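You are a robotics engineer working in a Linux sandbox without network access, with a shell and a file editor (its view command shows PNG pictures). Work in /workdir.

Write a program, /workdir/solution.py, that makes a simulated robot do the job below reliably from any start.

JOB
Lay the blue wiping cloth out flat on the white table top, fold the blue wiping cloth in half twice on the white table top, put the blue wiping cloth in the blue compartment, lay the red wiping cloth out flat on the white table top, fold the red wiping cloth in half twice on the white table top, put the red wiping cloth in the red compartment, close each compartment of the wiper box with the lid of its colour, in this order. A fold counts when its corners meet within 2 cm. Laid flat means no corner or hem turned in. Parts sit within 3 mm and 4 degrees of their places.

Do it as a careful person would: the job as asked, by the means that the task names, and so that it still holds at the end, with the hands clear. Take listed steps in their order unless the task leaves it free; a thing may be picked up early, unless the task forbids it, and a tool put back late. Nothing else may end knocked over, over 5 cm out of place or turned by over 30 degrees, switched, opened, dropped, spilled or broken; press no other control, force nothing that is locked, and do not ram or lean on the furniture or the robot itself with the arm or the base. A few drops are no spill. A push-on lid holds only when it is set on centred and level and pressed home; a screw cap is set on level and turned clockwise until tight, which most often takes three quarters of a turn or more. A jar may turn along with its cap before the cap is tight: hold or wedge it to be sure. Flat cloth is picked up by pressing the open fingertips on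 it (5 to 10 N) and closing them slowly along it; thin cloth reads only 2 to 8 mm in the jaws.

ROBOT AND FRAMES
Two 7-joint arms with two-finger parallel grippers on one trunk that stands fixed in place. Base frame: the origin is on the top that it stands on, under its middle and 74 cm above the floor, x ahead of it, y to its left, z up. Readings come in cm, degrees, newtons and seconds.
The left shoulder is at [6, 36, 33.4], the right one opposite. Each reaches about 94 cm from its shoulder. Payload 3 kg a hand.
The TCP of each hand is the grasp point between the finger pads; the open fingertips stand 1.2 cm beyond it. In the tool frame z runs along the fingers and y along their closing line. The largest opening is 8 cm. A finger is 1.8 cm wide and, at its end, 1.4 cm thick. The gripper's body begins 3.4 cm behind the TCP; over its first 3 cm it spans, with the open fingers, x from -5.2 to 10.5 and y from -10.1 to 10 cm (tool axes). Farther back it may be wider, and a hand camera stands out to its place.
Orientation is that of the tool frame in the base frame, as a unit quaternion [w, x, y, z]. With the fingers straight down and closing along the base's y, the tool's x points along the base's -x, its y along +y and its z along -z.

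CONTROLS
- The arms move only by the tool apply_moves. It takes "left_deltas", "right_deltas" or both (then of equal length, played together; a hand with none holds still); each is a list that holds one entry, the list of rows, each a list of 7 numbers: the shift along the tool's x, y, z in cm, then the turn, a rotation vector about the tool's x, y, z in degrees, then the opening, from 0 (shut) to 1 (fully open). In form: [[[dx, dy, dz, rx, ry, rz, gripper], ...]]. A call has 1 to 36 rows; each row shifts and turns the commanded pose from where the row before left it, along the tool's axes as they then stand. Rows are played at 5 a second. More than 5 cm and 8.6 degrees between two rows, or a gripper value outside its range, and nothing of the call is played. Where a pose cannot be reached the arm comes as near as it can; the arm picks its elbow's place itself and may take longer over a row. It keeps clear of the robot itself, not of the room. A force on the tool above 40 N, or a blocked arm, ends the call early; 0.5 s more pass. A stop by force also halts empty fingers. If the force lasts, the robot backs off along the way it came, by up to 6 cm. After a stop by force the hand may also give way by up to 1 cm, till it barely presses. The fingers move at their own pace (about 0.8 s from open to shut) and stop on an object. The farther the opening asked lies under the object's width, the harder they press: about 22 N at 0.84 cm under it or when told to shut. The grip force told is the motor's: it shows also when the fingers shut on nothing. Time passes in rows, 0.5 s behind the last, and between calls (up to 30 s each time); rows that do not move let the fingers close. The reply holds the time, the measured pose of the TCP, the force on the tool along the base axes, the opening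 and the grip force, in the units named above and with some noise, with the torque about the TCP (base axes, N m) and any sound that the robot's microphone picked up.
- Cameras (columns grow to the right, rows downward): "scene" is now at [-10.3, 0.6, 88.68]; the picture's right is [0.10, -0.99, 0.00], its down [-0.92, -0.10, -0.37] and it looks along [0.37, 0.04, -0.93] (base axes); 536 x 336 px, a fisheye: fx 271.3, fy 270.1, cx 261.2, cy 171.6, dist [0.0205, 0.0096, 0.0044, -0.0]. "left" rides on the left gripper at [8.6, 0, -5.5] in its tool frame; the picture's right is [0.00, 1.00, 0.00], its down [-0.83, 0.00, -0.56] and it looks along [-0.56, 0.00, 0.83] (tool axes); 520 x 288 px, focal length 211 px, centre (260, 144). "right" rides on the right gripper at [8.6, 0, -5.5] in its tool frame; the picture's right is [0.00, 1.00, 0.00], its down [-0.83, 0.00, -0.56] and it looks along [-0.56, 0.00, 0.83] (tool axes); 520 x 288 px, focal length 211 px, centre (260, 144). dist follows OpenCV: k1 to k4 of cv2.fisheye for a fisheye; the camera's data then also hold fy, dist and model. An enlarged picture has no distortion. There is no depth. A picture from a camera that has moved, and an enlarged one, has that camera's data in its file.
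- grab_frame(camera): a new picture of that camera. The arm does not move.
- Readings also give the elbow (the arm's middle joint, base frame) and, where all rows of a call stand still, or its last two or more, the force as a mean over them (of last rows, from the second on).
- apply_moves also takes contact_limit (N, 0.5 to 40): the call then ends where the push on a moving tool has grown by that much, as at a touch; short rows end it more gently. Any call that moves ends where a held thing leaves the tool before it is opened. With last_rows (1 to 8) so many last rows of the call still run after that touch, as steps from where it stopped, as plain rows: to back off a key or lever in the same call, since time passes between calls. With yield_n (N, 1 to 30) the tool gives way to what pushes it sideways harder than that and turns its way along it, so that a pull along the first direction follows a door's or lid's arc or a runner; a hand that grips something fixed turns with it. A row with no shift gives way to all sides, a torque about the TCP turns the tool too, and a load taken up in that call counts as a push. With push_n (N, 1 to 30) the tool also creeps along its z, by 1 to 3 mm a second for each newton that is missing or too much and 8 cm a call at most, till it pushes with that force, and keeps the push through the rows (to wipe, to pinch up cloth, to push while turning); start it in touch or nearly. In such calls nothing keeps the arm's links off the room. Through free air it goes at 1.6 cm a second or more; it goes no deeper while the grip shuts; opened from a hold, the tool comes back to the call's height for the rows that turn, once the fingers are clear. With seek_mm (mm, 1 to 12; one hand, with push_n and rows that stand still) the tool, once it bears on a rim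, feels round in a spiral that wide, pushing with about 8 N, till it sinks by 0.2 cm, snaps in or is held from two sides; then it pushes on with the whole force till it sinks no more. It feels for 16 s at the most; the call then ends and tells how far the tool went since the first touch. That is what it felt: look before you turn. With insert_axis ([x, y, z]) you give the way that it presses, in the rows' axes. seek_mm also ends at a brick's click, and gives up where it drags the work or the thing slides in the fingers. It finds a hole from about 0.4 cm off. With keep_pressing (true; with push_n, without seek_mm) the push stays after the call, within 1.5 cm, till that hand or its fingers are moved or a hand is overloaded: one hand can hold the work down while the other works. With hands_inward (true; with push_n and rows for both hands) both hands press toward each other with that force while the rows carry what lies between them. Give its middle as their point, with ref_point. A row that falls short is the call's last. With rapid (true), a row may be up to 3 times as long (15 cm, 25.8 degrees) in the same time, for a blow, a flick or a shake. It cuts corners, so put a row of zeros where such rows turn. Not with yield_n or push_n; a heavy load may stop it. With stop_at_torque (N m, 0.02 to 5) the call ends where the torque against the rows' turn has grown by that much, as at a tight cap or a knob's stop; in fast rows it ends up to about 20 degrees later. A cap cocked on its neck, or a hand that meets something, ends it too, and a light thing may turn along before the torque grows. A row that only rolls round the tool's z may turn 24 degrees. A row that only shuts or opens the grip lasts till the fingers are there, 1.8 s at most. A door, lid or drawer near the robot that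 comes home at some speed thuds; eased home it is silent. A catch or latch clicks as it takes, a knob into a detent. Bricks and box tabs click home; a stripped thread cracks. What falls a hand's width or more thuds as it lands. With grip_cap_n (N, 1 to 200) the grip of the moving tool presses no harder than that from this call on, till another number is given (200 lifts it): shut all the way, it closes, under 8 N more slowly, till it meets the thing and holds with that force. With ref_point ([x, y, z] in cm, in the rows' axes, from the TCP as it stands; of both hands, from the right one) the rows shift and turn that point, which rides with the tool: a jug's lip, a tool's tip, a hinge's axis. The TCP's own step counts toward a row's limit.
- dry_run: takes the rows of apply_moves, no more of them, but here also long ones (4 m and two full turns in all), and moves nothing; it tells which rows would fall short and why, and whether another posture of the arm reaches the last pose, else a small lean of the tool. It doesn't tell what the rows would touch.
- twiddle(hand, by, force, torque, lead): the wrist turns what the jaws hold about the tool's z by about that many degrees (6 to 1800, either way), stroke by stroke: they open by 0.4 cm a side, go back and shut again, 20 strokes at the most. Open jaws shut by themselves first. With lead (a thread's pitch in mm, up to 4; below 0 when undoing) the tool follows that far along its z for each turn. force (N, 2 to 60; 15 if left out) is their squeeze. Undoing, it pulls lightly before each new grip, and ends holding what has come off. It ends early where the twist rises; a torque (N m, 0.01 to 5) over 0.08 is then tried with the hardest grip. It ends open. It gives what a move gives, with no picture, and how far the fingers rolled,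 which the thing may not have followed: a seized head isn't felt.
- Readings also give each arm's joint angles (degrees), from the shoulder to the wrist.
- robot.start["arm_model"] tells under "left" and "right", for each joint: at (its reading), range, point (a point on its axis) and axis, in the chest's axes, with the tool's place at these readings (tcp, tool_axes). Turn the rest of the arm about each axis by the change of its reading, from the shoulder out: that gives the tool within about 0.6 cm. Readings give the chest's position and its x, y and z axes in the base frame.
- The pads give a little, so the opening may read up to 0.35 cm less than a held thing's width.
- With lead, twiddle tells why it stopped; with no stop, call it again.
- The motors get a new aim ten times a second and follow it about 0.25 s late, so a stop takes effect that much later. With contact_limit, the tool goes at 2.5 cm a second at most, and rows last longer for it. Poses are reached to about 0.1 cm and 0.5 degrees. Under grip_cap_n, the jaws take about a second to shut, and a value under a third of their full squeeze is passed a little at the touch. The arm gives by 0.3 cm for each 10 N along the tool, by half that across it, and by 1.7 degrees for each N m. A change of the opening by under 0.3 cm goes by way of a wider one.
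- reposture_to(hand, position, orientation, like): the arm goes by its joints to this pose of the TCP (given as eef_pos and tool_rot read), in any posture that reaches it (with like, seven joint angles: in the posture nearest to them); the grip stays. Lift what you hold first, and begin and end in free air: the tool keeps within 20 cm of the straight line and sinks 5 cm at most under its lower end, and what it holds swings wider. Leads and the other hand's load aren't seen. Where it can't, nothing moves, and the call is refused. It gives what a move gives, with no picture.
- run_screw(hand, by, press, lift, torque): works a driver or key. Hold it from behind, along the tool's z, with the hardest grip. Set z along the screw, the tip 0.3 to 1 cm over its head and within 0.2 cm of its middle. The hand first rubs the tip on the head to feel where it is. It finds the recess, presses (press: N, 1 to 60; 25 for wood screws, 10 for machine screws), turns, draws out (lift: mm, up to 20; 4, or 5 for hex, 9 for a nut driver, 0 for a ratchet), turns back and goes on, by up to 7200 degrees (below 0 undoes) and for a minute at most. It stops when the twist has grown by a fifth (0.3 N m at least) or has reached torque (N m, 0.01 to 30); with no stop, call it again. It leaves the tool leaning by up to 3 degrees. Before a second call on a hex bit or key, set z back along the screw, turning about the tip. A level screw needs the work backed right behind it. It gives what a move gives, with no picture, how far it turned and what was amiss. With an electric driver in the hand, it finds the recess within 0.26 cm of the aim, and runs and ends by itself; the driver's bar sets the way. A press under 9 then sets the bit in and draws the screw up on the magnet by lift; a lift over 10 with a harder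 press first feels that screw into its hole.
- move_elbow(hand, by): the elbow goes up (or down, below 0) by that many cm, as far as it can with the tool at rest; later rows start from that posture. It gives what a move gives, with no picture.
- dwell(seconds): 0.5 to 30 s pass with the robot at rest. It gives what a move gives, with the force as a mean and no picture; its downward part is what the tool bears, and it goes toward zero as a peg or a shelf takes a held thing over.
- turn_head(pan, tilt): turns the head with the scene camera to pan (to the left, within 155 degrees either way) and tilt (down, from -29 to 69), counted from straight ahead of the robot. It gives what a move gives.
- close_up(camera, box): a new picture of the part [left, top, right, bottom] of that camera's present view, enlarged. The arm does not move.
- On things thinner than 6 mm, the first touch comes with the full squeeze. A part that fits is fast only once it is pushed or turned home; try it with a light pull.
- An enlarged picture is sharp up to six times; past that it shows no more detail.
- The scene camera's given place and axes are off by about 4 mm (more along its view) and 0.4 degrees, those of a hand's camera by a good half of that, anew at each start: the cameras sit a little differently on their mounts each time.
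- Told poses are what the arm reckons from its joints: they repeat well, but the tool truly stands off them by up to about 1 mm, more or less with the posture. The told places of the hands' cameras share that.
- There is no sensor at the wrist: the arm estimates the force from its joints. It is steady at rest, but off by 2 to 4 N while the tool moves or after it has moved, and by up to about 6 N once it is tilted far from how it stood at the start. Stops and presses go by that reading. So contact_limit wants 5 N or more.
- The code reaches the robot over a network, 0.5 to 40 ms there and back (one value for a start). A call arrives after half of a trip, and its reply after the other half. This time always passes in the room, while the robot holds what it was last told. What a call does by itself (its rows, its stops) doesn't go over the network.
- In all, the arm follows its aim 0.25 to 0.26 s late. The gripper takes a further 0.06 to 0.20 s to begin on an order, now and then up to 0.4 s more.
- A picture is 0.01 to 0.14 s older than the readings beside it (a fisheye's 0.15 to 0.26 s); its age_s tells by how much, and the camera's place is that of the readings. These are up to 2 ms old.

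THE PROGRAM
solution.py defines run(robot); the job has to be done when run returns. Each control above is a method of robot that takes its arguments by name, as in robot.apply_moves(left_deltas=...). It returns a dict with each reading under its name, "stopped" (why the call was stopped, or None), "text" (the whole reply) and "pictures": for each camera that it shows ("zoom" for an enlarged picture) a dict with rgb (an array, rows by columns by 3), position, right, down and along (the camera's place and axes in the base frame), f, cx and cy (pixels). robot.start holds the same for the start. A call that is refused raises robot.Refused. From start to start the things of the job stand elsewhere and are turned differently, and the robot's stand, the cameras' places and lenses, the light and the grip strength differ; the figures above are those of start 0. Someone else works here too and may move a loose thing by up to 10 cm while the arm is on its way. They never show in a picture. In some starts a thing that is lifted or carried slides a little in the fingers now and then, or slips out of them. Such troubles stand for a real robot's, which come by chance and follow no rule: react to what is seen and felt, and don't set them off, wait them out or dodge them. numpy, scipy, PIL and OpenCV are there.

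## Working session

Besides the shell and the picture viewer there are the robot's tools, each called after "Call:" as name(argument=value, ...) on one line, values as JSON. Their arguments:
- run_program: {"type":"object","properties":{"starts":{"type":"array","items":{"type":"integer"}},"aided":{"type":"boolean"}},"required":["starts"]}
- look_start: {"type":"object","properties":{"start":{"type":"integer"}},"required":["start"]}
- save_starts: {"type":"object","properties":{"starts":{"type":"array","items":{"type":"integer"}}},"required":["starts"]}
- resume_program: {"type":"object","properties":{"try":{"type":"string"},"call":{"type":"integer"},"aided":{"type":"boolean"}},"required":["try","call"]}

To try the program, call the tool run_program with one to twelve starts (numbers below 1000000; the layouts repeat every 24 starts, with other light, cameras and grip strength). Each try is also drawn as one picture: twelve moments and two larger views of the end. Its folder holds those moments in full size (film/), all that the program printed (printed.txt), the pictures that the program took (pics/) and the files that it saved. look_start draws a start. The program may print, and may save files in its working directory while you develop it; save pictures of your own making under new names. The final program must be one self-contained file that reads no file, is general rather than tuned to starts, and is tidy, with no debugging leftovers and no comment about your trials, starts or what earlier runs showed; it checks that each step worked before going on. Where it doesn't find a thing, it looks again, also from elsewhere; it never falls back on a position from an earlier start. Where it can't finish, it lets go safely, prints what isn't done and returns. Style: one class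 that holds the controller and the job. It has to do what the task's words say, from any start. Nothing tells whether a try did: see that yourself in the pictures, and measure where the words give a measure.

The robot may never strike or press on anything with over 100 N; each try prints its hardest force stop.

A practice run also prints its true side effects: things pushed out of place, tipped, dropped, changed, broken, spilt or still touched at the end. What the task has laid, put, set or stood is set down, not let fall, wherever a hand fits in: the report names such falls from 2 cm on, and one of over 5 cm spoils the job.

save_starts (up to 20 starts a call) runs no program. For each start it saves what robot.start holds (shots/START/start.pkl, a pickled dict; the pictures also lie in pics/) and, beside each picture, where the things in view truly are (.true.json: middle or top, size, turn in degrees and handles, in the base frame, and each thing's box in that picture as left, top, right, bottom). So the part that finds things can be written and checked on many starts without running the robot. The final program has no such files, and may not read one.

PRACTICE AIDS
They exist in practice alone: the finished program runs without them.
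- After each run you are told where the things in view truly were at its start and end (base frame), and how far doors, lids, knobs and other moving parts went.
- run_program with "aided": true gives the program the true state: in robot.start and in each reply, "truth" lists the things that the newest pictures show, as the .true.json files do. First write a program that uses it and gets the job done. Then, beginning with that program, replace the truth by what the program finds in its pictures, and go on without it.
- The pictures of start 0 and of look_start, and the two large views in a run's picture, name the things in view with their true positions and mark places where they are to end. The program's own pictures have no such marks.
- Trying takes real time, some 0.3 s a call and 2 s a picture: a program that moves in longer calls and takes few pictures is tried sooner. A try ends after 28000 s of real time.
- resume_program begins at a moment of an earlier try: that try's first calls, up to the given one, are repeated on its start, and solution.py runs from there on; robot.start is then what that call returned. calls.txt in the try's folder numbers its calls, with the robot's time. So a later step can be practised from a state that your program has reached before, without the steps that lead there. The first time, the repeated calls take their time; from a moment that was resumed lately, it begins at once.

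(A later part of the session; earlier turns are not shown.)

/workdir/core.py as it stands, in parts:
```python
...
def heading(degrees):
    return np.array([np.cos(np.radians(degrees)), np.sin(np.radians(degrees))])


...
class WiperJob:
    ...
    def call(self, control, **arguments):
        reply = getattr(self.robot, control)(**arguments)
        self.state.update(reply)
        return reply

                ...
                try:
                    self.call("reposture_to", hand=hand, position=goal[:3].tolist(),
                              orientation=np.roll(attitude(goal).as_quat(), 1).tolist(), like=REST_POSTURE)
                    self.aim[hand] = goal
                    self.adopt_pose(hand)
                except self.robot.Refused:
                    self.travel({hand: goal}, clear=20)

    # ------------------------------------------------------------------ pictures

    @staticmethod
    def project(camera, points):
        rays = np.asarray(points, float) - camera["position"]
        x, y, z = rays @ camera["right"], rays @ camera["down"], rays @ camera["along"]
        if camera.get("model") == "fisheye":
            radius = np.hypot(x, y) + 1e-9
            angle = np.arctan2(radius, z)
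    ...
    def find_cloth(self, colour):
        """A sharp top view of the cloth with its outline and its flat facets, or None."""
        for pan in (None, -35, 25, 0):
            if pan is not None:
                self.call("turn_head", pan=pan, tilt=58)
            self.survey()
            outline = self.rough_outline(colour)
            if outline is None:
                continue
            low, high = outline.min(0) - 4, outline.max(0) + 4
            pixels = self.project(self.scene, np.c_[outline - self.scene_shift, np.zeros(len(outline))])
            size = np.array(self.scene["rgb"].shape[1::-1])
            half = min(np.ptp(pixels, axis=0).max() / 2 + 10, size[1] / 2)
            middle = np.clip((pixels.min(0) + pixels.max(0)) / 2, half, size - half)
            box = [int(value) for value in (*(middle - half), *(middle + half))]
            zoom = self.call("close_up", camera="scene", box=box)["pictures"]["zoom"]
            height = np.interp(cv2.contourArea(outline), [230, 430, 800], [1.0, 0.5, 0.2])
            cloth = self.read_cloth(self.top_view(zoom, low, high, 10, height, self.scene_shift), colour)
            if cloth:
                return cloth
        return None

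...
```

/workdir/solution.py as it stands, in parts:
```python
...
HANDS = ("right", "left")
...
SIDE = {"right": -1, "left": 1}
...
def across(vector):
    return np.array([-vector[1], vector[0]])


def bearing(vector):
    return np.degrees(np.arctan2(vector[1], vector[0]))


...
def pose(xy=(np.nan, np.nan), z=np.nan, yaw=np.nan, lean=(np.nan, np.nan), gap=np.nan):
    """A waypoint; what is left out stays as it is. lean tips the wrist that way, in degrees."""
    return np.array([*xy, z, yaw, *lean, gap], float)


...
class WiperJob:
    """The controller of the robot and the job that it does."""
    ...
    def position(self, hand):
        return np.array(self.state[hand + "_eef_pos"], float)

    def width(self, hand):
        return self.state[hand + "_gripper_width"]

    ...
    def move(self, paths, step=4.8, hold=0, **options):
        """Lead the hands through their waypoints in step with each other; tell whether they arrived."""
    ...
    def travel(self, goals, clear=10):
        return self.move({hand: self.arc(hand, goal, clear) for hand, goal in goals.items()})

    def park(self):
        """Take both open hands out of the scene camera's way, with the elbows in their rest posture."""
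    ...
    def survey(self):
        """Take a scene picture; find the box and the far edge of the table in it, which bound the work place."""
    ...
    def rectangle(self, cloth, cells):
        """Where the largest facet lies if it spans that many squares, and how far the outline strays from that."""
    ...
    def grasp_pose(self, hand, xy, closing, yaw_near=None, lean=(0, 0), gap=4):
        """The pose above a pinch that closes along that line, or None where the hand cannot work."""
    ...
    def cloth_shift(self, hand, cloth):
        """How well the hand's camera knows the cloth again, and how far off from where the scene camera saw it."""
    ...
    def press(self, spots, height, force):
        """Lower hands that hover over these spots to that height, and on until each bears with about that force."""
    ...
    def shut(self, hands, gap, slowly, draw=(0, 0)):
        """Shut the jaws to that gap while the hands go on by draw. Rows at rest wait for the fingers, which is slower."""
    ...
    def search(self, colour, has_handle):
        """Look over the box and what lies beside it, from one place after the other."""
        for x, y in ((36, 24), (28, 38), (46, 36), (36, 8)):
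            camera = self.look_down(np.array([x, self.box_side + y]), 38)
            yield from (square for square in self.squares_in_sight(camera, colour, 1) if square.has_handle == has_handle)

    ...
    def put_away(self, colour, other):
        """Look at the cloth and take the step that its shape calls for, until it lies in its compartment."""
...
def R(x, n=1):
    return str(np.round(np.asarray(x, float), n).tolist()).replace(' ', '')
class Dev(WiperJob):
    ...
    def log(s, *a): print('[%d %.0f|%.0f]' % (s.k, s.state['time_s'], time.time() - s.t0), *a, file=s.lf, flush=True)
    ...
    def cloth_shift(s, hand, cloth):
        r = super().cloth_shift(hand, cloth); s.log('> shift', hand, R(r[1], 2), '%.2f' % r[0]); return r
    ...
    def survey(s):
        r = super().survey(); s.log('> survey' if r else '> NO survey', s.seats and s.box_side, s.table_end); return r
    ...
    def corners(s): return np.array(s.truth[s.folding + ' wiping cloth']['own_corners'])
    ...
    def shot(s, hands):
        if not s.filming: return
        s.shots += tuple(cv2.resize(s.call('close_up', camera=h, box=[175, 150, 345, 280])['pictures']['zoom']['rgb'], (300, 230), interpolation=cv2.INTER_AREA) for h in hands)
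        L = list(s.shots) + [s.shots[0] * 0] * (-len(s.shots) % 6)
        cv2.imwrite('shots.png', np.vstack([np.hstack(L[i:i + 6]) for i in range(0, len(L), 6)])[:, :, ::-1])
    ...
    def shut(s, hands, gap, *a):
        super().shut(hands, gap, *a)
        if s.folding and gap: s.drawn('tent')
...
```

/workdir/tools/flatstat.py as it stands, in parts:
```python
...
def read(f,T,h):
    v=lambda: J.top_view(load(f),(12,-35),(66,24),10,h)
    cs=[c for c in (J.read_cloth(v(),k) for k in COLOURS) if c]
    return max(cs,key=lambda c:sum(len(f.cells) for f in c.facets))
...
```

View /workdir/runs/055_start3/shots.png

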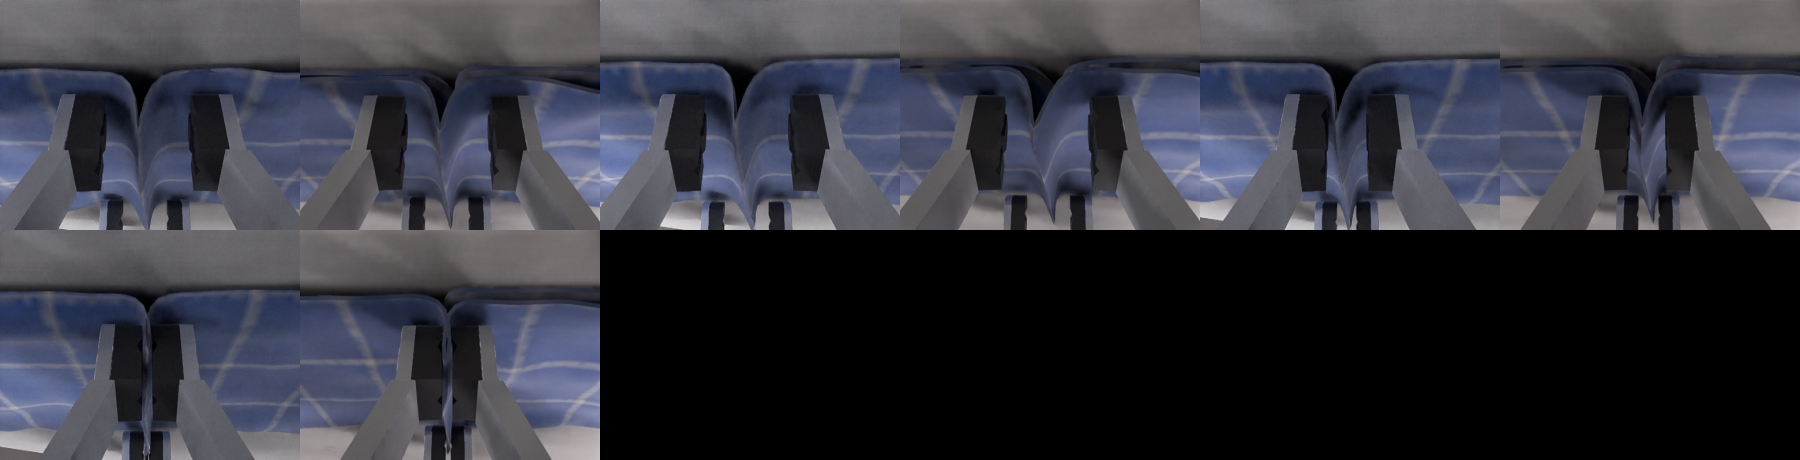

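```bash
cd /workdir; ls runs/*/shots.png; grep -h '>' runs/055_start3/log.txt | cut -c1-200 | tail -12; grep -A45 '>> fold2' runs/057_start2417/log.txt | head -50 | cut -c1-170
```

```text
runs/042_start3/shots.png
runs/046_start3/shots.png
runs/047_start3/shots.png
runs/048_start3/shots.png
runs/050_start3/shots.png
runs/052_start3/shots.png
runs/053_start3/shots.png
runs/054_start3/shots.png
runs/055_start3/shots.png
runs/056_start3/shots.png
[2 206|3] > survey 27.2 62.0
[3 206|5] > survey 27.2 62.0
[4 206|6] >> see v01 area 409 [18] (6, 3) lack 1.0 exc 0.6 open 0.51 top 0.8 pair 0.4 all 29.8 [[55.9,-9.6,0.5],[55.9,-9.4,0.7],[36.1,12.7,0.5],[36.3,12.4,0.4]]
[4 206|6] >> P {'gap': 5.4, 'reach': 6.1, 'F': 10, 'splay': 16, 'floor': 0, 'steps': [(3.2, None), (3.2, 0.25), (1.4, 0.25), (0, 0.25)], 'end': False}
[9 218|33] > shut 3.2/None 3.15 3.15 drawn [1.1,1.0,-1.3,-1.4] side [-0.0,-0.1,0.5,0.4]
[12 220|40] > shut 3.2/0.25 3.15 3.18 drawn [1.1,1.0,-1.2,-1.3] side [-0.0,-0.1,0.4,0.3]
[15 221|46] > shut 1.4/0.25 1.44 1.38 drawn [1.1,1.0,-1.2,-1.3] side [-0.0,-0.1,0.4,0.3]
[18 223|55] > shut 0/0.25 0.36 0.36 drawn [1.5,1.4,-1.5,-1.7] side [0.1,0.0,0.5,0.6]
[20 223|56] > drawn [-14.6,-14.5,15.2,14.8] [6.9,7.0,6.5,6.5] [-13.1,-13.1,13.5,13.3] [7.0,7.1,7.1,7.0]
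[21 227|74] > hang 0.36 0.36 [[46.8,2.9,1.5],[48.1,3.2,2.1],[44.9,2.9,1.8],[45.7,2.9,2.0]]
[21 227|74] >> in 0.36 0.36 [0.3,-0.1,0.1,0.4] y [1.2,0.9,0.9,0.9]
[111 218|602] >> fold2 5.4 3.2 0.25
[112 223|605] app r [38.29,-4.65,9.89] F [0.0,0.0,1.0] w 5.44 q [42,11,1,156,-5,-3,4]
[112 223|605] app l [47.08,3.86,9.8] F [-0.0,0.0,-0.0] w 5.44 q [4,23,30,131,7,33,-109]
[113 223|606] > shift right [-0.08,-0.06] 0.99
[114 223|607] > shift left [0.16,0.26] 0.99
[115 224|608] app r [38.22,-4.72,2.28] F [-0.0,1.0,2.0] w 5.44 q [45,27,-2,152,-5,-14,4]
[115 224|608] app l [46.9,3.94,2.18] F [-0.0,0.0,-1.0] w 5.44 q [7,34,26,129,2,24,-108]
[116 225|611] app r [38.25,-4.71,1.64] F [-0.0,1.0,3.0] w 5.44 q [45,28,-2,151,-5,-15,4]
[116 225|611] app l [47.02,3.85,1.74] F [-1.0,0.0,1.0] w 5.43 q [8,35,26,128,2,24,-108]
[117 226|615] app r [38.28,-4.69,1.62] F [-2.0,0.0,8.0] w 5.44 q [45,28,-2,151,-5,-15,4]
[117 226|615] app l [47.02,3.84,1.7] F [-2.0,2.0,6.0] w 5.43 q [8,35,26,128,2,24,-107]
[118 229|624] app r [38.26,-4.62,1.62] F [-1.0,1.0,10.0] w 3.1 q [46,28,-2,151,-4,-16,4]
[118 229|624] app l [47.05,3.8,1.71] F [-0.0,1.0,7.0] w 3.13 q [8,35,26,128,2,24,-108]
[118 229|624] > shut tent 3.1 3.13 drawn [1.1,1.1,-1.3,-1.3] side [0.0,0.0,0.4,0.3]
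[119 230|628] app r [38.2,-4.7,1.85] F [-1.0,2.0,1.0] w 3.19 q [46,28,-2,152,-4,-15,4]
[119 230|628] app l [46.95,3.86,1.98] F [-2.0,0.0,1.0] w 3.24 q [7,35,26,128,2,24,-108]
[120 235|643] app r [38.22,-4.69,1.85] F [-1.0,2.0,1.0] w 0.38 q [46,28,-2,152,-4,-15,4]
[120 235|643] app l [46.96,3.85,1.97] F [-2.0,-1.0,1.0] w 0.24 q [7,35,26,128,2,24,-108]
[121 236|646] app r [38.16,-4.67,3.32] F [0.0,2.0,-0.0] w 0.38 q [46,24,-2,153,-4,-13,4]
[121 236|646] app l [46.91,3.84,3.43] F [-1.0,-2.0,1.0] w 0.24 q [6,33,27,129,2,26,-108]
[121 236|646] >> pinch True r [38,-5,44] w0.38 l [47,4,-136] w0.24
[121 236|646] > drawn [15.2,-14.6,-14.7,14.7] [6.9,7.3,7.3,6.9] [14.6,-13.3,-13.2,12.5] [7.2,5.8,6.0,8.2]
[122 239|659] app r [67.02,-8.49,16.48] F [0.0,1.0,0.0] w 0.36 q [-14,34,39,112,-19,27,-57]
[122 239|659] app l [67.08,3.55,16.38] F [-0.0,-0.0,0.0] w 0.24 q [12,31,16,107,5,27,-70]
[122 239|659] > hang 0.36 0.24 [[69.5,-2.1,-3.3],[69.5,-2.3,-0.7],[69.7,2.8,1.9],[68.5,5.4,2.4]]
[123 243|673] app r [45.98,-8.52,3.0] F [0.0,0.0,1.0] w 0.36 q [41,32,-11,148,-19,-26,-38]
[123 243|673] app l [46.01,3.55,2.97] F [-1.0,-0.0,0.0] w 0.24 q [36,32,4,144,6,-22,-57]
[124 245|679] app r [39.98,-8.45,2.76] F [-0.0,1.0,-1.0] w 3.17 q [-4,30,28,149,-39,-2,-30]
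[124 245|679] app l [40.09,3.48,2.78] F [-0.0,1.0,0.0] w 3.24 q [10,30,28,146,-3,-2,-54]
[125 246|680] app r [53.99,-8.32,11.03] F [-1.0,1.0,-0.0] w 3.17 q [-29,35,53,130,-29,25,-46]
[125 246|680] app l [54.14,3.41,11.02] F [-1.0,-1.0,-1.0] w 3.24 q [-1,28,33,126,-1,23,-62]
[126 250|684] app r [53.02,-43.98,17.1] F [-0.0,2.0,-1.0] w 3.96 q [-84,12,73,141,-20,37,-86]
[126 250|684] app l [46.95,61.97,17.2] F [-2.0,2.0,0.0] w 4.04 q [-47,4,14,140,-2,36,-121]
[127 253|686] rep r [52.95,-44.04,17.0] F [-1.0,1.0,0.0] w 3.96 q [-14,3,4,142,-0,35,-100]
[128 253|687] > survey 28.533333 63.0
[129 253|688] >> see v08 area 232 [3, 1] open 0.30 top 1.8 pair 2.9 all 10.7 [[64.4,-3.6,-1.2],[62.5,-2.3,0.6],[59.6,3.4,0.2],[59.1,5.6,0.1]]
[130 258|692] app l [56.9,-2.83,20.89] F [-1.0,1.0,1.0] w 8.0 q [16,45,24,72,3,93,37]
[131 258|693] >> pad False [7.4,7.6,11.5,8.8] open 0.30 top 1.8 pair 2.9 all 10.7 [[64.4,-3.6,-1.2],[62.5,-2.3,0.6],[59.6,3.4,0.2],[59.1,5.6,0.1]]
[132 262|696] app l [46.88,62.04,17.15] F [-0.0,1.0,1.0] w 4.0 q [-45,4,13,140,-2,36,-121]
[133 265|699] app r [47.28,2.5,9.77] F [-1.0,1.0,0.0] w 3.96 q [38,24,5,124,-4,32,53]
[134 267|701] app r [47.31,2.44,2.17] F [-1.0,1.0,1.0] w 3.96 q [39,35,4,122,-5,24,54]
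[135 268|704] app r [47.09,2.48,1.62] F [-1.0,0.0,1.0] w 3.96 q [39,35,3,122,-5,23,54]
[136 268|706] app r [47.15,2.53,1.5] F [-1.0,-0.0,6.0] w 3.94 q [39,36,4,122,-5,23,54]
[137 269|708] app r [47.2,2.58,1.49] F [-1.0,-0.0,7.0] w 3.94 q [39,36,4,122,-5,23,54]
[138 277|728] app r [47.23,2.51,1.51] F [-2.0,0.0,7.0] w 0.63 q [39,36,4,122,-5,23,54]
[139 278|732] app r [47.12,2.45,2.99] F [-1.0,1.0,-0.0] w 0.34 q [39,33,4,122,-5,25,54]
--
[214 445|1182] >> fold2 5.4 3.2 0.25
[215 449|1187] app r [38.06,-4.74,10.3] F [0.0,1.0,0.0] w 5.43 q [40,10,3,157,-5,-3,3]
[215 449|1187] app l [46.59,3.81,9.75] F [-0.0,1.0,1.0] w 5.44 q [4,23,30,132,8,32,-109]
```

```bash
cd /workdir; cat tools/setrun.py; cat > tools/exp_par.py <<'E'
class Exp(Dev):
    trial = 0
    def rows(s, hands, gaps, rises=0, slides=0):
        """absolute gaps; rises and outward slides counted from the present aim"""
        n = len(gaps); rises = np.broadcast_to(rises, n) + np.arange(1, n + 1) * 0.003; slides = np.broadcast_to(slides, n)
        return s.move({h: [pose(s.aim[h][:2] + d * SIDE[h] * s.crease, s.aim[h][2] + r, gap=g) for g, r, d in zip(gaps, rises, slides)] for h in hands})
    def look(s, name, hands=('left',)):
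        for h in hands: s.shot([h])
        D = (s.corners() - s.c0)[s.order, :2]
        s.log('> T', name, s.width('right'), s.width('left'), R(D @ across(s.crease)), R(D @ s.crease))
    def fold(s, cloth, layers):
        if layers == 1: return super().fold(cloth, 1)
        rng = np.random.default_rng(); name = rng.choice(list(VAR)); P = dict(gap=5.4, ease=2.0, up=0, rise=0, slide=0, floor=rng.choice([0, 0.2]), splay=16, reach=6.1); P.update(VAR[name])
        off = (0, 7.5, -7.5)[s.trial % 3]; s.trial += 1; s.filming = True
        s.log('>> trial', s.trial, name, P['floor'], 'shot', len(s.shots))
        shape = s.rectangle(cloth, (6, 3)); s.crease = cr = shape.axes[1] * np.sign(shape.axes[1][1]); L = across(cr)
        s.folding = cloth.colour; s.c0 = s.corners(); s.order = np.lexsort((-s.c0[:, 2], (s.c0[:, :2] - shape.middle) @ L > 0))
        reach = {'right': -P['reach'], 'left': P['reach'] - P['slide'] * 0.85}
        g = {h: s.grasp_pose(h, shape.middle + off * L + reach[h] * cr, L, bearing(cr) - 90 - 90 * SIDE[h], P['splay'] * SIDE[h] * cr, P['gap']) for h in HANDS}
        if any(v is None for v in g.values()) or not s.travel(g): return False
        sg = {h: s.cloth_shift(h, cloth) for h in HANDS}; shift = max(sg.values(), key=lambda v: v[0])[1]
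        spots = {h: g[h][:2] + shift + (sg[h][0] > 0.9) * (sg[h][1] - shift) @ L * L for h in HANDS}
        s.move({h: [pose(xy, 4.4), pose(z=2.4)] for h, xy in spots.items()}, step=3, hold=1)
        s.press(spots, 1.6, 10); WiperJob.shut(s, HANDS, P['ease'], True); z0 = {h: s.position(h)[2] for h in HANDS}
        s.move({h: [pose(z=z0[h] + P['up'])] for h in HANDS}, step=0.5); s.look('tent')
        fl = P['floor']; n = int((P['ease'] - fl) / 0.32); gaps = np.linspace(P['ease'], fl, n + 1)[1:]
        if P['slide']:
            s.rows(['right'], gaps)
            s.rows(['left'], np.repeat([1.55, 1.22, 0.89, 0.56], [1, 3, 3, 3]), 0, np.linspace(0, P['slide'], 11)[1:]); s.look('slid')
            s.rows(['left'], [fl, fl])
        elif P['rise']: s.rows(HANDS, gaps, np.linspace(0, P['rise'], n + 1)[1:]); s.look('shut')
        else:
            s.rows(HANDS, gaps[:-3]); s.look('near'); s.rows(HANDS, gaps[-3:])
        s.move({h: [pose(z=z0[h] + 2.4)] for h in HANDS}, step=0.7); s.look('lifted')
        s.move({h: [pose(z=z0[h] + 1.2), pose(gap=3.8), pose(z=2.4)] for h in HANDS}, step=0.7)
        s.press({h: s.aim[h][:2].copy() for h in HANDS}, 1.6, 7); s.rows(HANDS, np.linspace(4.3, 8, 7))
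        s.move({h: [pose(z=6)] for h in HANDS}); s.folding = None
        return True
    def stow(s, pad): return False
VAR = VARS
def run(robot):
    s = Exp(robot); s.cap = CAP
    try:
        if robot.start['time_s'] > 50: s.park(); s.survey(); s.folds0 = 1; s.put_away('blue', None)
        else: s.run()
    except TimeoutError: pass
E
sed "s/VARS/dict(C=dict(up=1.0,slide=1.6,splay=20))/; s/CAP/250/" tools/exp_par.py | python3 tools/setrun.py; tail -3 solution.py
```

```text
import sys; sys.path.insert(0,'/workdir/tools'); from ed import *
d=Src('/workdir/dev.py'); d.t=d.t[:d.t.index('class Exp' if 'class Exp' in d.t else 'def run(robot)')]+sys.stdin.read(); d.save()
        if robot.start['time_s'] > 50: s.park(); s.survey(); s.folds0 = 1; s.put_away('blue', None)
        else: s.run()
    except TimeoutError: pass
```

Call:
resume_program(try="040_start3", call=97, aided=true)

```text
start 3: the program ran to its end; ended at 253 s after 36 calls; force stops 0; side effects: wiper blue is still touched; picture: runs/058_start3/film.png
truly, at the start (base frame, cm): blue wiping cloth middle [48.5, -15.3, 1.8], its own corners [[47.1, -16.9, 0.1], [41.3, -9.3, 3.0], [44.9, -18.1, 5.2], [58.4, -21.1, 0.1]], 25% lying open; white table top top [19.5, 11.0, 0.0], turned 90.0 degrees; blue compartment top [48.3, 39.0, 0.4], turned 90.0 degrees; red wiping cloth middle [22.5, -16.7, 1.5], its own corners [[23.2, -27.4, 0.1], [26.2, -18.1, 0.1], [31.3, -6.5, 0.1], [14.7, -11.4, 0.1]], 32% lying open; red compartment top [28.7, 39.0, 0.4], turned 90.0 degrees; blue lid middle [14.7, 65.6, 1.8], turned 129.0 degrees; red lid middle [48.7, 61.6, 1.8], turned 94.0 degrees
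truly, at the end (base frame, cm): blue wiping cloth middle [66.2, -1.2, 23.9], its own corners [[66.1, -16.0, 16.9], [67.6, -14.0, 17.4], [66.4, 13.2, 17.6], [65.3, 11.8, 15.9]], 12% lying open; white table top top [19.5, 11.0, 0.0], turned 90.0 degrees; blue compartment top [48.3, 39.0, 0.4], turned 90.0 degrees; red wiping cloth middle [47.6, -47.1, 2.2], its own corners [[45.8, -52.2, 0.1], [52.6, -44.9, 0.1], [56.3, -51.2, 0.5], [48.3, -45.9, 0.2]], 19% lying open; red compartment top [28.7, 39.0, 0.4], turned 90.0 degrees; blue lid middle [14.7, 65.6, 1.8], turned 129.0 degrees; red lid middle [48.7, 61.6, 1.8], turned 94.0 degrees
```

```bash
cd /workdir; cut -c1-190 runs/058_start3/log.txt | head -52
```

```text
[1 206|2] app r [53.02,-43.98,17.0] F [1.0,-1.0,1.0] w 3.99 q [-17,4,7,141,-1,35,-99]
[1 206|2] app l [46.99,61.99,17.02] F [1.0,-0.0,1.0] w 3.99 q [-30,5,-2,140,0,35,-122]
[2 206|3] > survey 27.2 62.0
[3 206|5] > survey 27.2 62.0
[4 206|6] >> see v01 area 409 [18] (6, 3) lack 1.0 exc 0.6 open 0.51 top 0.8 pair 0.4 all 29.8 [[55.9,-9.6,0.5],[55.9,-9.4,0.7],[36.1,12.7,0.5],[36.3,12.4,0.4]]
[4 206|6] >> trial 1 C 0.2 shot 0
[5 210|9] app r [35.89,-8.08,10.16] F [-2.0,-1.0,1.0] w 5.4 q [22,9,29,163,34,-13,-26]
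[5 210|9] app l [43.95,-0.86,9.62] F [2.0,-0.0,0.0] w 5.4 q [6,26,34,129,9,33,-109]
[6 210|10] > shift right [0.3,0.68] 0.99
[7 210|12] > shift left [0.54,1.18] 0.99
[8 212|14] app r [36.16,-7.33,2.51] F [-1.0,0.0,-0.0] w 5.4 q [22,30,28,156,32,-28,-29]
[8 212|14] app l [44.13,0.08,1.99] F [0.0,-1.0,1.0] w 5.4 q [8,37,29,128,5,25,-110]
[9 213|17] app r [36.26,-7.35,1.66] F [0.0,-0.0,1.0] w 5.4 q [22,32,28,156,31,-29,-29]
[9 213|17] app l [44.27,-0.05,1.7] F [1.0,-1.0,2.0] w 5.4 q [9,37,29,127,5,25,-109]
[10 214|19] app r [36.28,-7.34,1.62] F [-1.0,-0.0,12.0] w 5.4 q [22,32,28,156,31,-29,-30]
[10 214|19] app l [44.29,-0.06,1.66] F [0.0,-0.0,6.0] w 5.4 q [9,37,29,127,5,25,-109]
[11 219|38] app r [36.31,-7.26,1.62] F [-2.0,-1.0,13.0] w 2.01 q [22,32,27,155,32,-28,-30]
[11 219|38] app l [44.31,-0.06,1.67] F [1.0,-0.0,9.0] w 2.01 q [9,37,29,127,4,25,-110]
[12 220|43] app r [36.26,-7.32,2.65] F [-0.0,0.0,-0.0] w 2.01 q [22,30,28,156,32,-27,-29]
[12 220|43] app l [44.26,-0.03,2.65] F [1.0,-1.0,0.0] w 2.04 q [8,36,30,128,5,26,-110]
[13 220|44] > T tent 2.01 2.04 [1.7,1.7,-0.9,-0.9] [0.2,0.2,-0.2,-0.2]
[14 221|48] app r [36.25,-7.32,2.62] F [-0.0,0.0,0.0] w 0.24 q [22,30,28,156,32,-27,-29]
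[15 224|54] app l [45.43,1.04,2.7] F [-0.0,-3.0,1.0] w 0.54 q [6,36,30,127,5,27,-111]
[16 224|55] > T slid 0.24 0.54 [1.6,1.6,-1.3,-1.0] [0.2,0.3,0.2,-0.1]
[17 225|58] app l [45.43,1.04,2.7] F [-0.0,-3.0,1.0] w 0.24 q [6,36,30,127,5,27,-111]
[18 226|61] app r [36.27,-7.31,4.02] F [-1.0,0.0,0.0] w 0.24 q [22,26,28,157,33,-25,-29]
[18 226|61] app l [45.46,1.02,4.09] F [1.0,-3.0,0.0] w 0.24 q [6,34,31,127,5,28,-111]
[19 226|62] > T lifted 0.24 0.24 [2.1,2.1,-2.1,-1.6] [0.5,0.5,0.6,0.2]
[20 228|67] app r [36.29,-7.32,2.43] F [-0.0,-1.0,2.0] w 3.84 q [22,30,27,156,32,-27,-29]
[20 228|67] app l [45.5,1.02,2.46] F [2.0,-2.0,2.0] w 3.84 q [6,36,30,126,4,27,-111]
[21 229|70] app r [36.21,-7.3,1.64] F [-1.0,-1.0,3.0] w 3.84 q [22,32,27,156,31,-29,-29]
[21 229|70] app l [45.43,1.08,1.79] F [2.0,-3.0,7.0] w 3.84 q [7,37,29,126,4,26,-111]
[22 230|72] app r [36.21,-7.3,1.63] F [0.0,-0.0,5.0] w 3.84 q [22,32,27,156,31,-29,-29]
[22 230|72] app l [45.45,1.06,1.77] F [1.0,-2.0,9.0] w 3.84 q [7,38,29,126,4,26,-110]
[23 232|80] app r [36.24,-7.28,1.62] F [-0.0,-0.0,5.0] w 7.98 q [22,32,27,156,31,-29,-29]
[23 232|80] app l [45.42,1.06,1.83] F [2.0,-2.0,3.0] w 7.98 q [7,37,29,126,4,26,-110]
[24 233|83] app r [36.15,-7.31,5.88] F [-1.0,0.0,-0.0] w 7.98 q [23,21,28,159,34,-22,-28]
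[24 233|83] app l [45.3,1.12,5.95] F [0.0,-1.0,-1.0] w 8.01 q [4,31,32,128,5,30,-110]
[25 236|86] app r [53.03,-44.04,16.76] F [0.0,1.0,-0.0] w 3.99 q [-6,4,-3,142,1,35,-100]
[25 236|86] app l [47.04,61.97,17.33] F [1.0,-3.0,0.0] w 3.99 q [-34,4,2,140,-0,36,-122]
[26 236|88] > survey 27.2 62.0
[27 236|89] >> see v02 area 392 [14] (6, 3) lack 2.0 exc 0.6 open 0.49 top 1.6 pair 0.4 all 26.5 [[55.6,-6.6,0.4],[55.6,-6.6,0.7],[37.5,12.5,0.3],[37.1,12.4,0.2]]
[28 240|93] app r [42.74,-14.45,9.9] F [1.0,-0.0,1.0] w 3.99 q [11,8,18,151,5,22,-110]
[28 240|93] app l [29.46,-0.42,9.95] F [1.0,-0.0,0.0] w 3.99 q [28,9,26,152,-19,16,25]
[29 240|94] > shift right [0.74,0.94] 0.99
[30 240|94] > shift left [0.06,0.88] 0.99
[31 242|96] app r [43.09,-13.19,2.07] F [-0.0,-0.0,2.0] w 3.99 q [18,24,11,146,0,12,-106]
[31 242|96] app l [29.59,0.51,2.06] F [0.0,-2.0,2.0] w 3.99 q [42,24,7,148,-40,5,41]
[32 243|98] app r [43.21,-13.17,1.48] F [0.0,-1.0,3.0] w 3.99 q [18,25,11,146,0,11,-106]
[32 243|98] app l [29.63,0.42,1.51] F [1.0,-2.0,2.0] w 3.99 q [43,25,6,148,-40,4,42]
[33 244|100] app r [43.25,-13.15,1.44] F [-0.0,-1.0,7.0] w 3.99 q [18,25,11,146,0,10,-106]
[33 244|100] app l [29.62,0.39,1.41] F [1.0,-1.0,8.0] w 4.02 q [44,25,5,148,-41,4,42]
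```

View /workdir/runs/058_start3/shots.png

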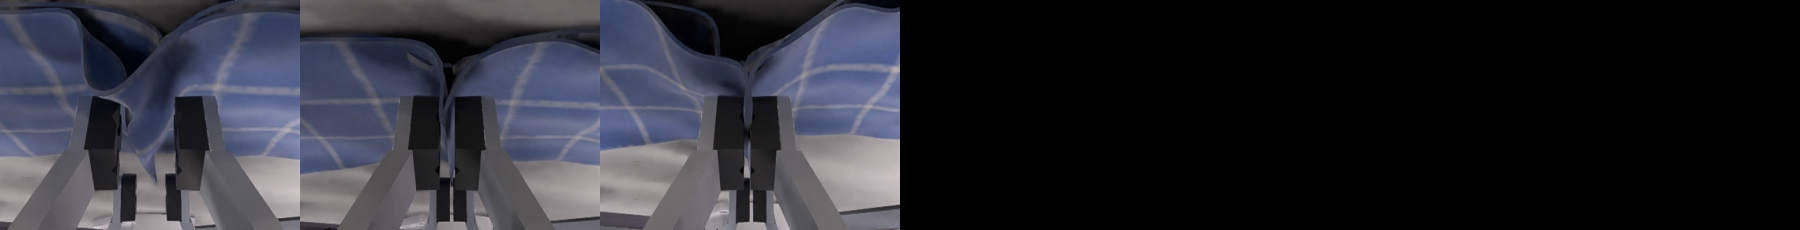

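```bash
cd /workdir; cat > tools/exp_h.py <<'E'
class Exp(Dev):
    def rows(s, hands, gaps, rises=0, slides=0):
        n = len(gaps); rises = np.linspace(0, rises, n + 1)[1:] + np.arange(1, n + 1) * 0.003; slides = np.linspace(0, slides, n + 1)[1:]
        return s.move({h: [pose(s.aim[h][:2] + d * SIDE[h] * s.crease, s.aim[h][2] + r, gap=g) for g, r, d in zip(gaps, rises, slides)] for h in hands})
    def to(s, hands, gap, rise=0, slide=0, rep=1):
        g0 = s.aim[hands[0]][6]; n = max(1, int(abs(g0 - gap) / 0.32)); return s.rows(hands, np.repeat(np.linspace(g0, gap, n + 1)[1:], rep), rise, slide)
    def shot(s, hands):
        s.shots += tuple(cv2.resize(s.call('close_up', camera=h, box=[160, 128, 360, 288])['pictures']['zoom']['rgb'], (400, 320), interpolation=cv2.INTER_AREA) for h in hands)
        L = list(s.shots) + [s.shots[0] * 0] * (-len(s.shots) % 4)
        cv2.imwrite('shots.png', (255 * (np.vstack([np.hstack(L[i:i + 4]) for i in range(0, len(L), 4)])[:, :, ::-1] / 255) ** 0.6).astype(np.uint8))
    def look(s, name, hands=('left',)):
        s.shot(hands); D = (s.corners() - s.c0)[s.order, :2]
        s.log('> T', name, s.width('right'), s.width('left'), R(D @ across(s.crease)), R(D @ s.crease))
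def run(robot):
    s = Exp(robot); s.park(); s.survey(); col = 'blue'; rng = np.random.default_rng()
    s.folding = col; s.c0 = c0 = s.corners(); s.crease = crease = heading(41.3); L = across(crease); mid = np.array([41.1, -2.9]) + rng.uniform(-.12, .12, 2)
    s.order = order = np.lexsort((-c0[:, 2], (c0[:, :2] - mid) @ L > 0)); Lh, Rh = ['left'], ['right']; z0 = {}
    def begin(gap, splay=16, reach=(6.1, 6.1), off=0, F=10):
        s.splay = splay
        g = {h: s.grasp_pose(h, mid + r * SIDE[h] * crease + off * (h == 'left') * L, L, bearing(crease) - 90 - 90 * SIDE[h], splay * SIDE[h] * crease, gap) for h, r in zip(HANDS, reach)}
        s.travel(g); s.move({h: [pose(z=4.4), pose(z=2.4)] for h in HANDS}, step=3, hold=1)
        s.press({h: g[h][:2] for h in HANDS}, 1.6, F); z0.update({h: s.position(h)[2] for h in HANDS})
    def up(r, l, step=0.5): s.move({h: [pose(z=z0[h] + u)] for h, u in zip(HANDS, (r, l)) if u is not None}, step=step)
    def hang():
        dz = s.aim['right'][2] - s.aim['left'][2]
        s.move({h: [pose(z=s.aim[h][2] + 15)] for h in HANDS}, step=2, hold=3); s.shot(HANDS); c = s.corners()[order] - s.position('left')
        s.log('>> in', s.width('right'), s.width('left'), R(14.9 - np.hypot(c[:, :2] @ L, c[:, 2])), 'y', R(c[:, :2] @ crease))
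    STEPS
E
cat > tools/h.sh <<'E'
python3 - "$1" <<'P' | python3 /workdir/tools/setrun.py
import sys; print(open('/workdir/tools/exp_h.py').read().replace('STEPS', sys.argv[1].replace('\n', '\n    ')))
P
E
bash tools/h.sh "begin(5.4, 18, (6.2, 5.0)); s.to(HANDS, 2.8); up(.15, .3); s.look('tent'); s.to(Rh, 0, .3); s.look('rshut'); up(1.5, None); s.look('r1.5'); up(2.7, None); s.look('r2.7'); s.to(Lh, 1.55); s.to(Lh, 0.56, 0, 1.3, 3); s.look('slid'); s.to(Lh, 0, rep=2); s.look('shut'); hang()"
```

```text
(no output)
```

Call:
resume_program(try="040_start3", call=97, aided=true)

```text
start 3: the program ran to its end; ended at 238 s after 23 calls; force stops 0; side effects: wiper blue is still touched; picture: runs/059_start3/film.png
truly, at the start (base frame, cm): blue wiping cloth middle [48.5, -15.3, 1.8], its own corners [[47.1, -16.9, 0.1], [41.3, -9.3, 3.0], [44.9, -18.1, 5.2], [58.4, -21.1, 0.1]], 25% lying open; white table top top [19.5, 11.0, 0.0], turned 90.0 degrees; blue compartment top [48.3, 39.0, 0.4], turned 90.0 degrees; red wiping cloth middle [22.5, -16.7, 1.5], its own corners [[23.2, -27.4, 0.1], [26.2, -18.1, 0.1], [31.3, -6.5, 0.1], [14.7, -11.4, 0.1]], 32% lying open; red compartment top [28.7, 39.0, 0.4], turned 90.0 degrees; blue lid middle [14.7, 65.6, 1.8], turned 129.0 degrees; red lid middle [48.7, 61.6, 1.8], turned 94.0 degrees
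truly, at the end (base frame, cm): blue wiping cloth middle [39.7, -4.2, 9.9], its own corners [[41.4, -3.1, 0.1], [46.3, -1.3, 3.4], [45.6, 1.5, 3.5], [39.9, -2.6, 0.1]], 9% lying open; white table top top [19.5, 11.0, 0.0], turned 90.0 degrees; blue compartment top [48.3, 39.0, 0.4], turned 90.0 degrees; red wiping cloth middle [47.6, -47.1, 2.2], its own corners [[45.8, -52.2, 0.1], [52.6, -44.9, 0.1], [56.3, -51.2, 0.5], [48.3, -45.9, 0.2]], 19% lying open; red compartment top [28.7, 39.0, 0.4], turned 90.0 degrees; blue lid middle [14.7, 65.6, 1.8], turned 129.0 degrees; red lid middle [48.7, 61.6, 1.8], turned 94.0 degrees; wiper box middle [38.5, 39.0, 2.5], turned 90.0 degrees
```

```bash
cd /workdir; grep '>' runs/059_start3/log.txt | cut -c1-190; cat runs/059_start3/printed.txt | tail -5
```

```text
[2 206|3] > survey 27.2 62.0
[9 220|33] > T tent 2.85 3.06 [0.8,0.8,-1.3,-1.0] [-0.2,-0.3,0.2,0.1]
[11 227|53] > T rshut 0.45 2.76 [0.7,0.6,-1.3,-0.8] [-1.0,-1.0,0.3,0.1]
[13 228|57] > T r1.5 0.45 2.76 [0.7,0.6,-1.4,-0.9] [-1.1,-1.2,0.2,-0.0]
[15 229|62] > T r2.7 0.45 2.76 [0.8,0.7,-1.4,-0.9] [-1.5,-1.5,0.1,-0.2]
[18 234|81] > T slid 0.45 0.57 [1.6,0.7,-3.1,-1.1] [-1.2,-1.7,1.4,-0.2]
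[20 235|85] > T shut 0.45 0.24 [1.6,0.7,-3.1,-1.1] [-1.2,-1.7,1.4,-0.2]
[23 238|98] >> in 0.45 0.24 [1.1,-2.0,1.4,-2.0] y [-1.1,-6.1,0.1,-6.9]
```

View /workdir/runs/059_start3/shots.png

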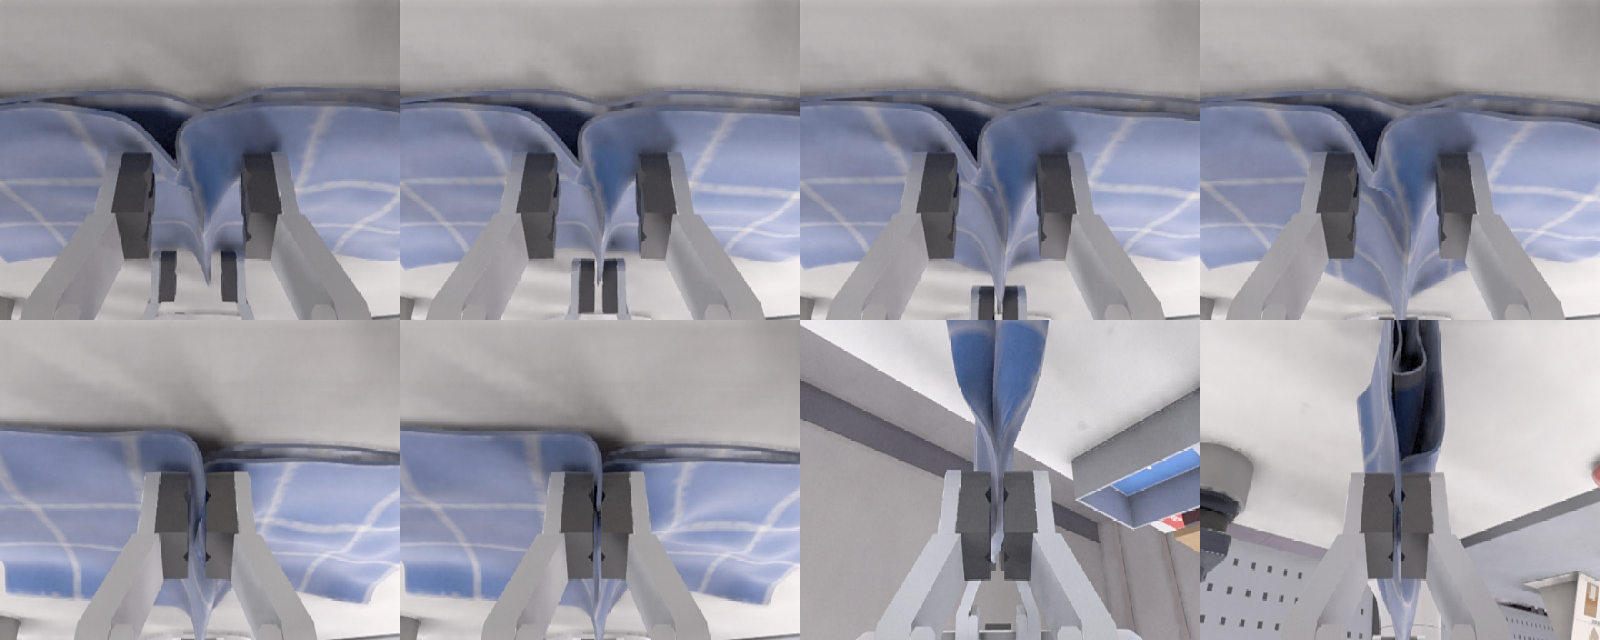

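```bash
cd /workdir; python3 - <<'E'
import glob,re,json,numpy as np
for d in sorted(glob.glob('runs/0[1-4]*_*')):
    try: L=open(d+'/log.txt').read().split('\n')
    except: continue
    for i,l in enumerate(L):
        if not re.search('>> fold ?2',l): continue
        o=[d[5:]+'@'+l.split()[0][1:],'/'.join(l.split()[4:])]
        for m in L[i+1:]:
            if '>> pinch' in m: o+=re.findall(r'w\d\.\d+',m)
            if '>> see' in m:
                try:
                    c=np.array(json.loads(m.split()[-1])); o+=['xy %.1f'%np.linalg.norm(c[:,None,:2]-c[:,:2],axis=2).max()]
                except: pass
                break
        print(*o)
E
for r in 030 033 036 038 040 041 043 044 045 049; do f=$(ls -d runs/${r}_* | head -1); echo $f $(ls -d runs/${r}_* | wc -l) $(grep -h 'shape.axes\[1\],' $f/solution.py | cut -c40-) $(grep -h 'self.pinch(grasps, cloth' $f/solution.py | cut -c10-) $(grep -h 'variants = \[' $f/solution.py| cut -c20-); done
```

```text
016_start6@184.7 fold2/[[54.1,/12.8,/0.3],/[54.5,/11.5,/0.4],/[56.5,/13.0,/1.0],/[52.4,/12.7,/1.2]]/0.27/3.4
030_start1@143 gap/6 w1.04 w0.33 xy 2.9
030_start1@371 gap/6 w1.02 w0.37 xy 9.3
030_start3@130 gap/6 w0.33 w0.39 xy 6.2
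030_start4@141 gap/6 w0.86 w0.34 xy 2.6
039_start7@21 4.8 w0.30 w0.00 xy 30.3
040_start0@119 5.6 w1.05 w0.43 xy 5.2
040_start12@128 5.2 w0.32 w0.86 xy 2.2
040_start18@216 5.2 w0.28 w0.82 xy 2.1
040_start2@222 5.2 w0.25 w0.43 xy 2.6
040_start21@100 5.2 w0.30 w0.89 xy 2.1
040_start3@97 5.6 w0.33 w0.39 xy 2.1
040_start3@250 4.8 w0.15 w0.24 xy 15.0
040_start4@225 4.8 w0.29 w0.23 xy 6.7
040_start7@101 5.2 w0.27 w0.38 xy 2.1
040_start7@276 5.6 w0.68 w0.34 xy 3.0
044_start3@6  w0.33 w0.63 xy 1.9
045_start3@6  w0.81 w0.30 xy 14.1
049_start3@6 5.4/2/6.1 w0.33 w0.81 xy 1.9
runs/030_start1 6 eturn (all(grasp is not None for grasp in grasps.values()) and self.pinch(grasps, cloth, thickness)
runs/033_start7 1 eturn (all(grasp is not None for grasp in grasps.values()) and self.pinch(grasps, cloth, thickness)
runs/036_start7 1 eturn (all(grasp is not None for grasp in grasps.values()) and self.pinch(grasps, cloth, thickness)
runs/038_start7 1 eturn (all(grasp is not None for grasp in grasps.values()) and self.pinch(grasps, cloth, thickness)
runs/040_start0 12 shape.axes[1], 6.1, self.gap2, 16 f not self.pinch(grasps, cloth, 0.2 base.py core.py dev.py exp.py old pics runs shots solution.py start0 tools view (layers - 1), 10):
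runs/041_start3 1 shape.axes[1], 6.1, self.gap2, 16 f not self.pinch(grasps, cloth, 0.2 base.py core.py dev.py exp.py old pics runs shots solution.py start0 tools view (layers - 1), 10):
runs/043_start3 1 shape.axes[1], 6.1, self.gap2, 16 f not self.pinch(grasps, cloth, 0.2 base.py core.py dev.py exp.py old pics runs shots solution.py start0 tools view (layers - 1), 10):
runs/044_start3 1 shape.axes[1], 6.1, 5.4, 16 f not self.pinch(grasps, cloth, 0.2 base.py core.py dev.py exp.py old pics runs shots solution.py start0 tools view (layers - 1), 6 + 2 base.py core.py dev.py exp.py old pics runs shots solution.py start0 tools view layers, slowly=True):
runs/045_start3 1 shape.axes[1], 6.1, 5.4, 16 f not self.pinch(grasps, cloth, 0.2 base.py core.py dev.py exp.py old pics runs shots solution.py start0 tools view (layers - 1), 6 + 2 base.py core.py dev.py exp.py old pics runs shots solution.py start0 tools view layers, slowly=True):
runs/049_start3 1 shape.axes[1], self.reach2, self.gap2, 16 f not self.pinch(grasps, cloth, 0.2 base.py core.py dev.py exp.py old pics runs shots solution.py start0 tools view (layers - 1), 6 + 2 base.py core.py dev.py exp.py old pics runs shots solution.py start0 tools view layers, slowly=True, ease=self.ease base.py core.py dev.py exp.py old pics runs shots solution.py start0 tools view (layers - 1)):
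```

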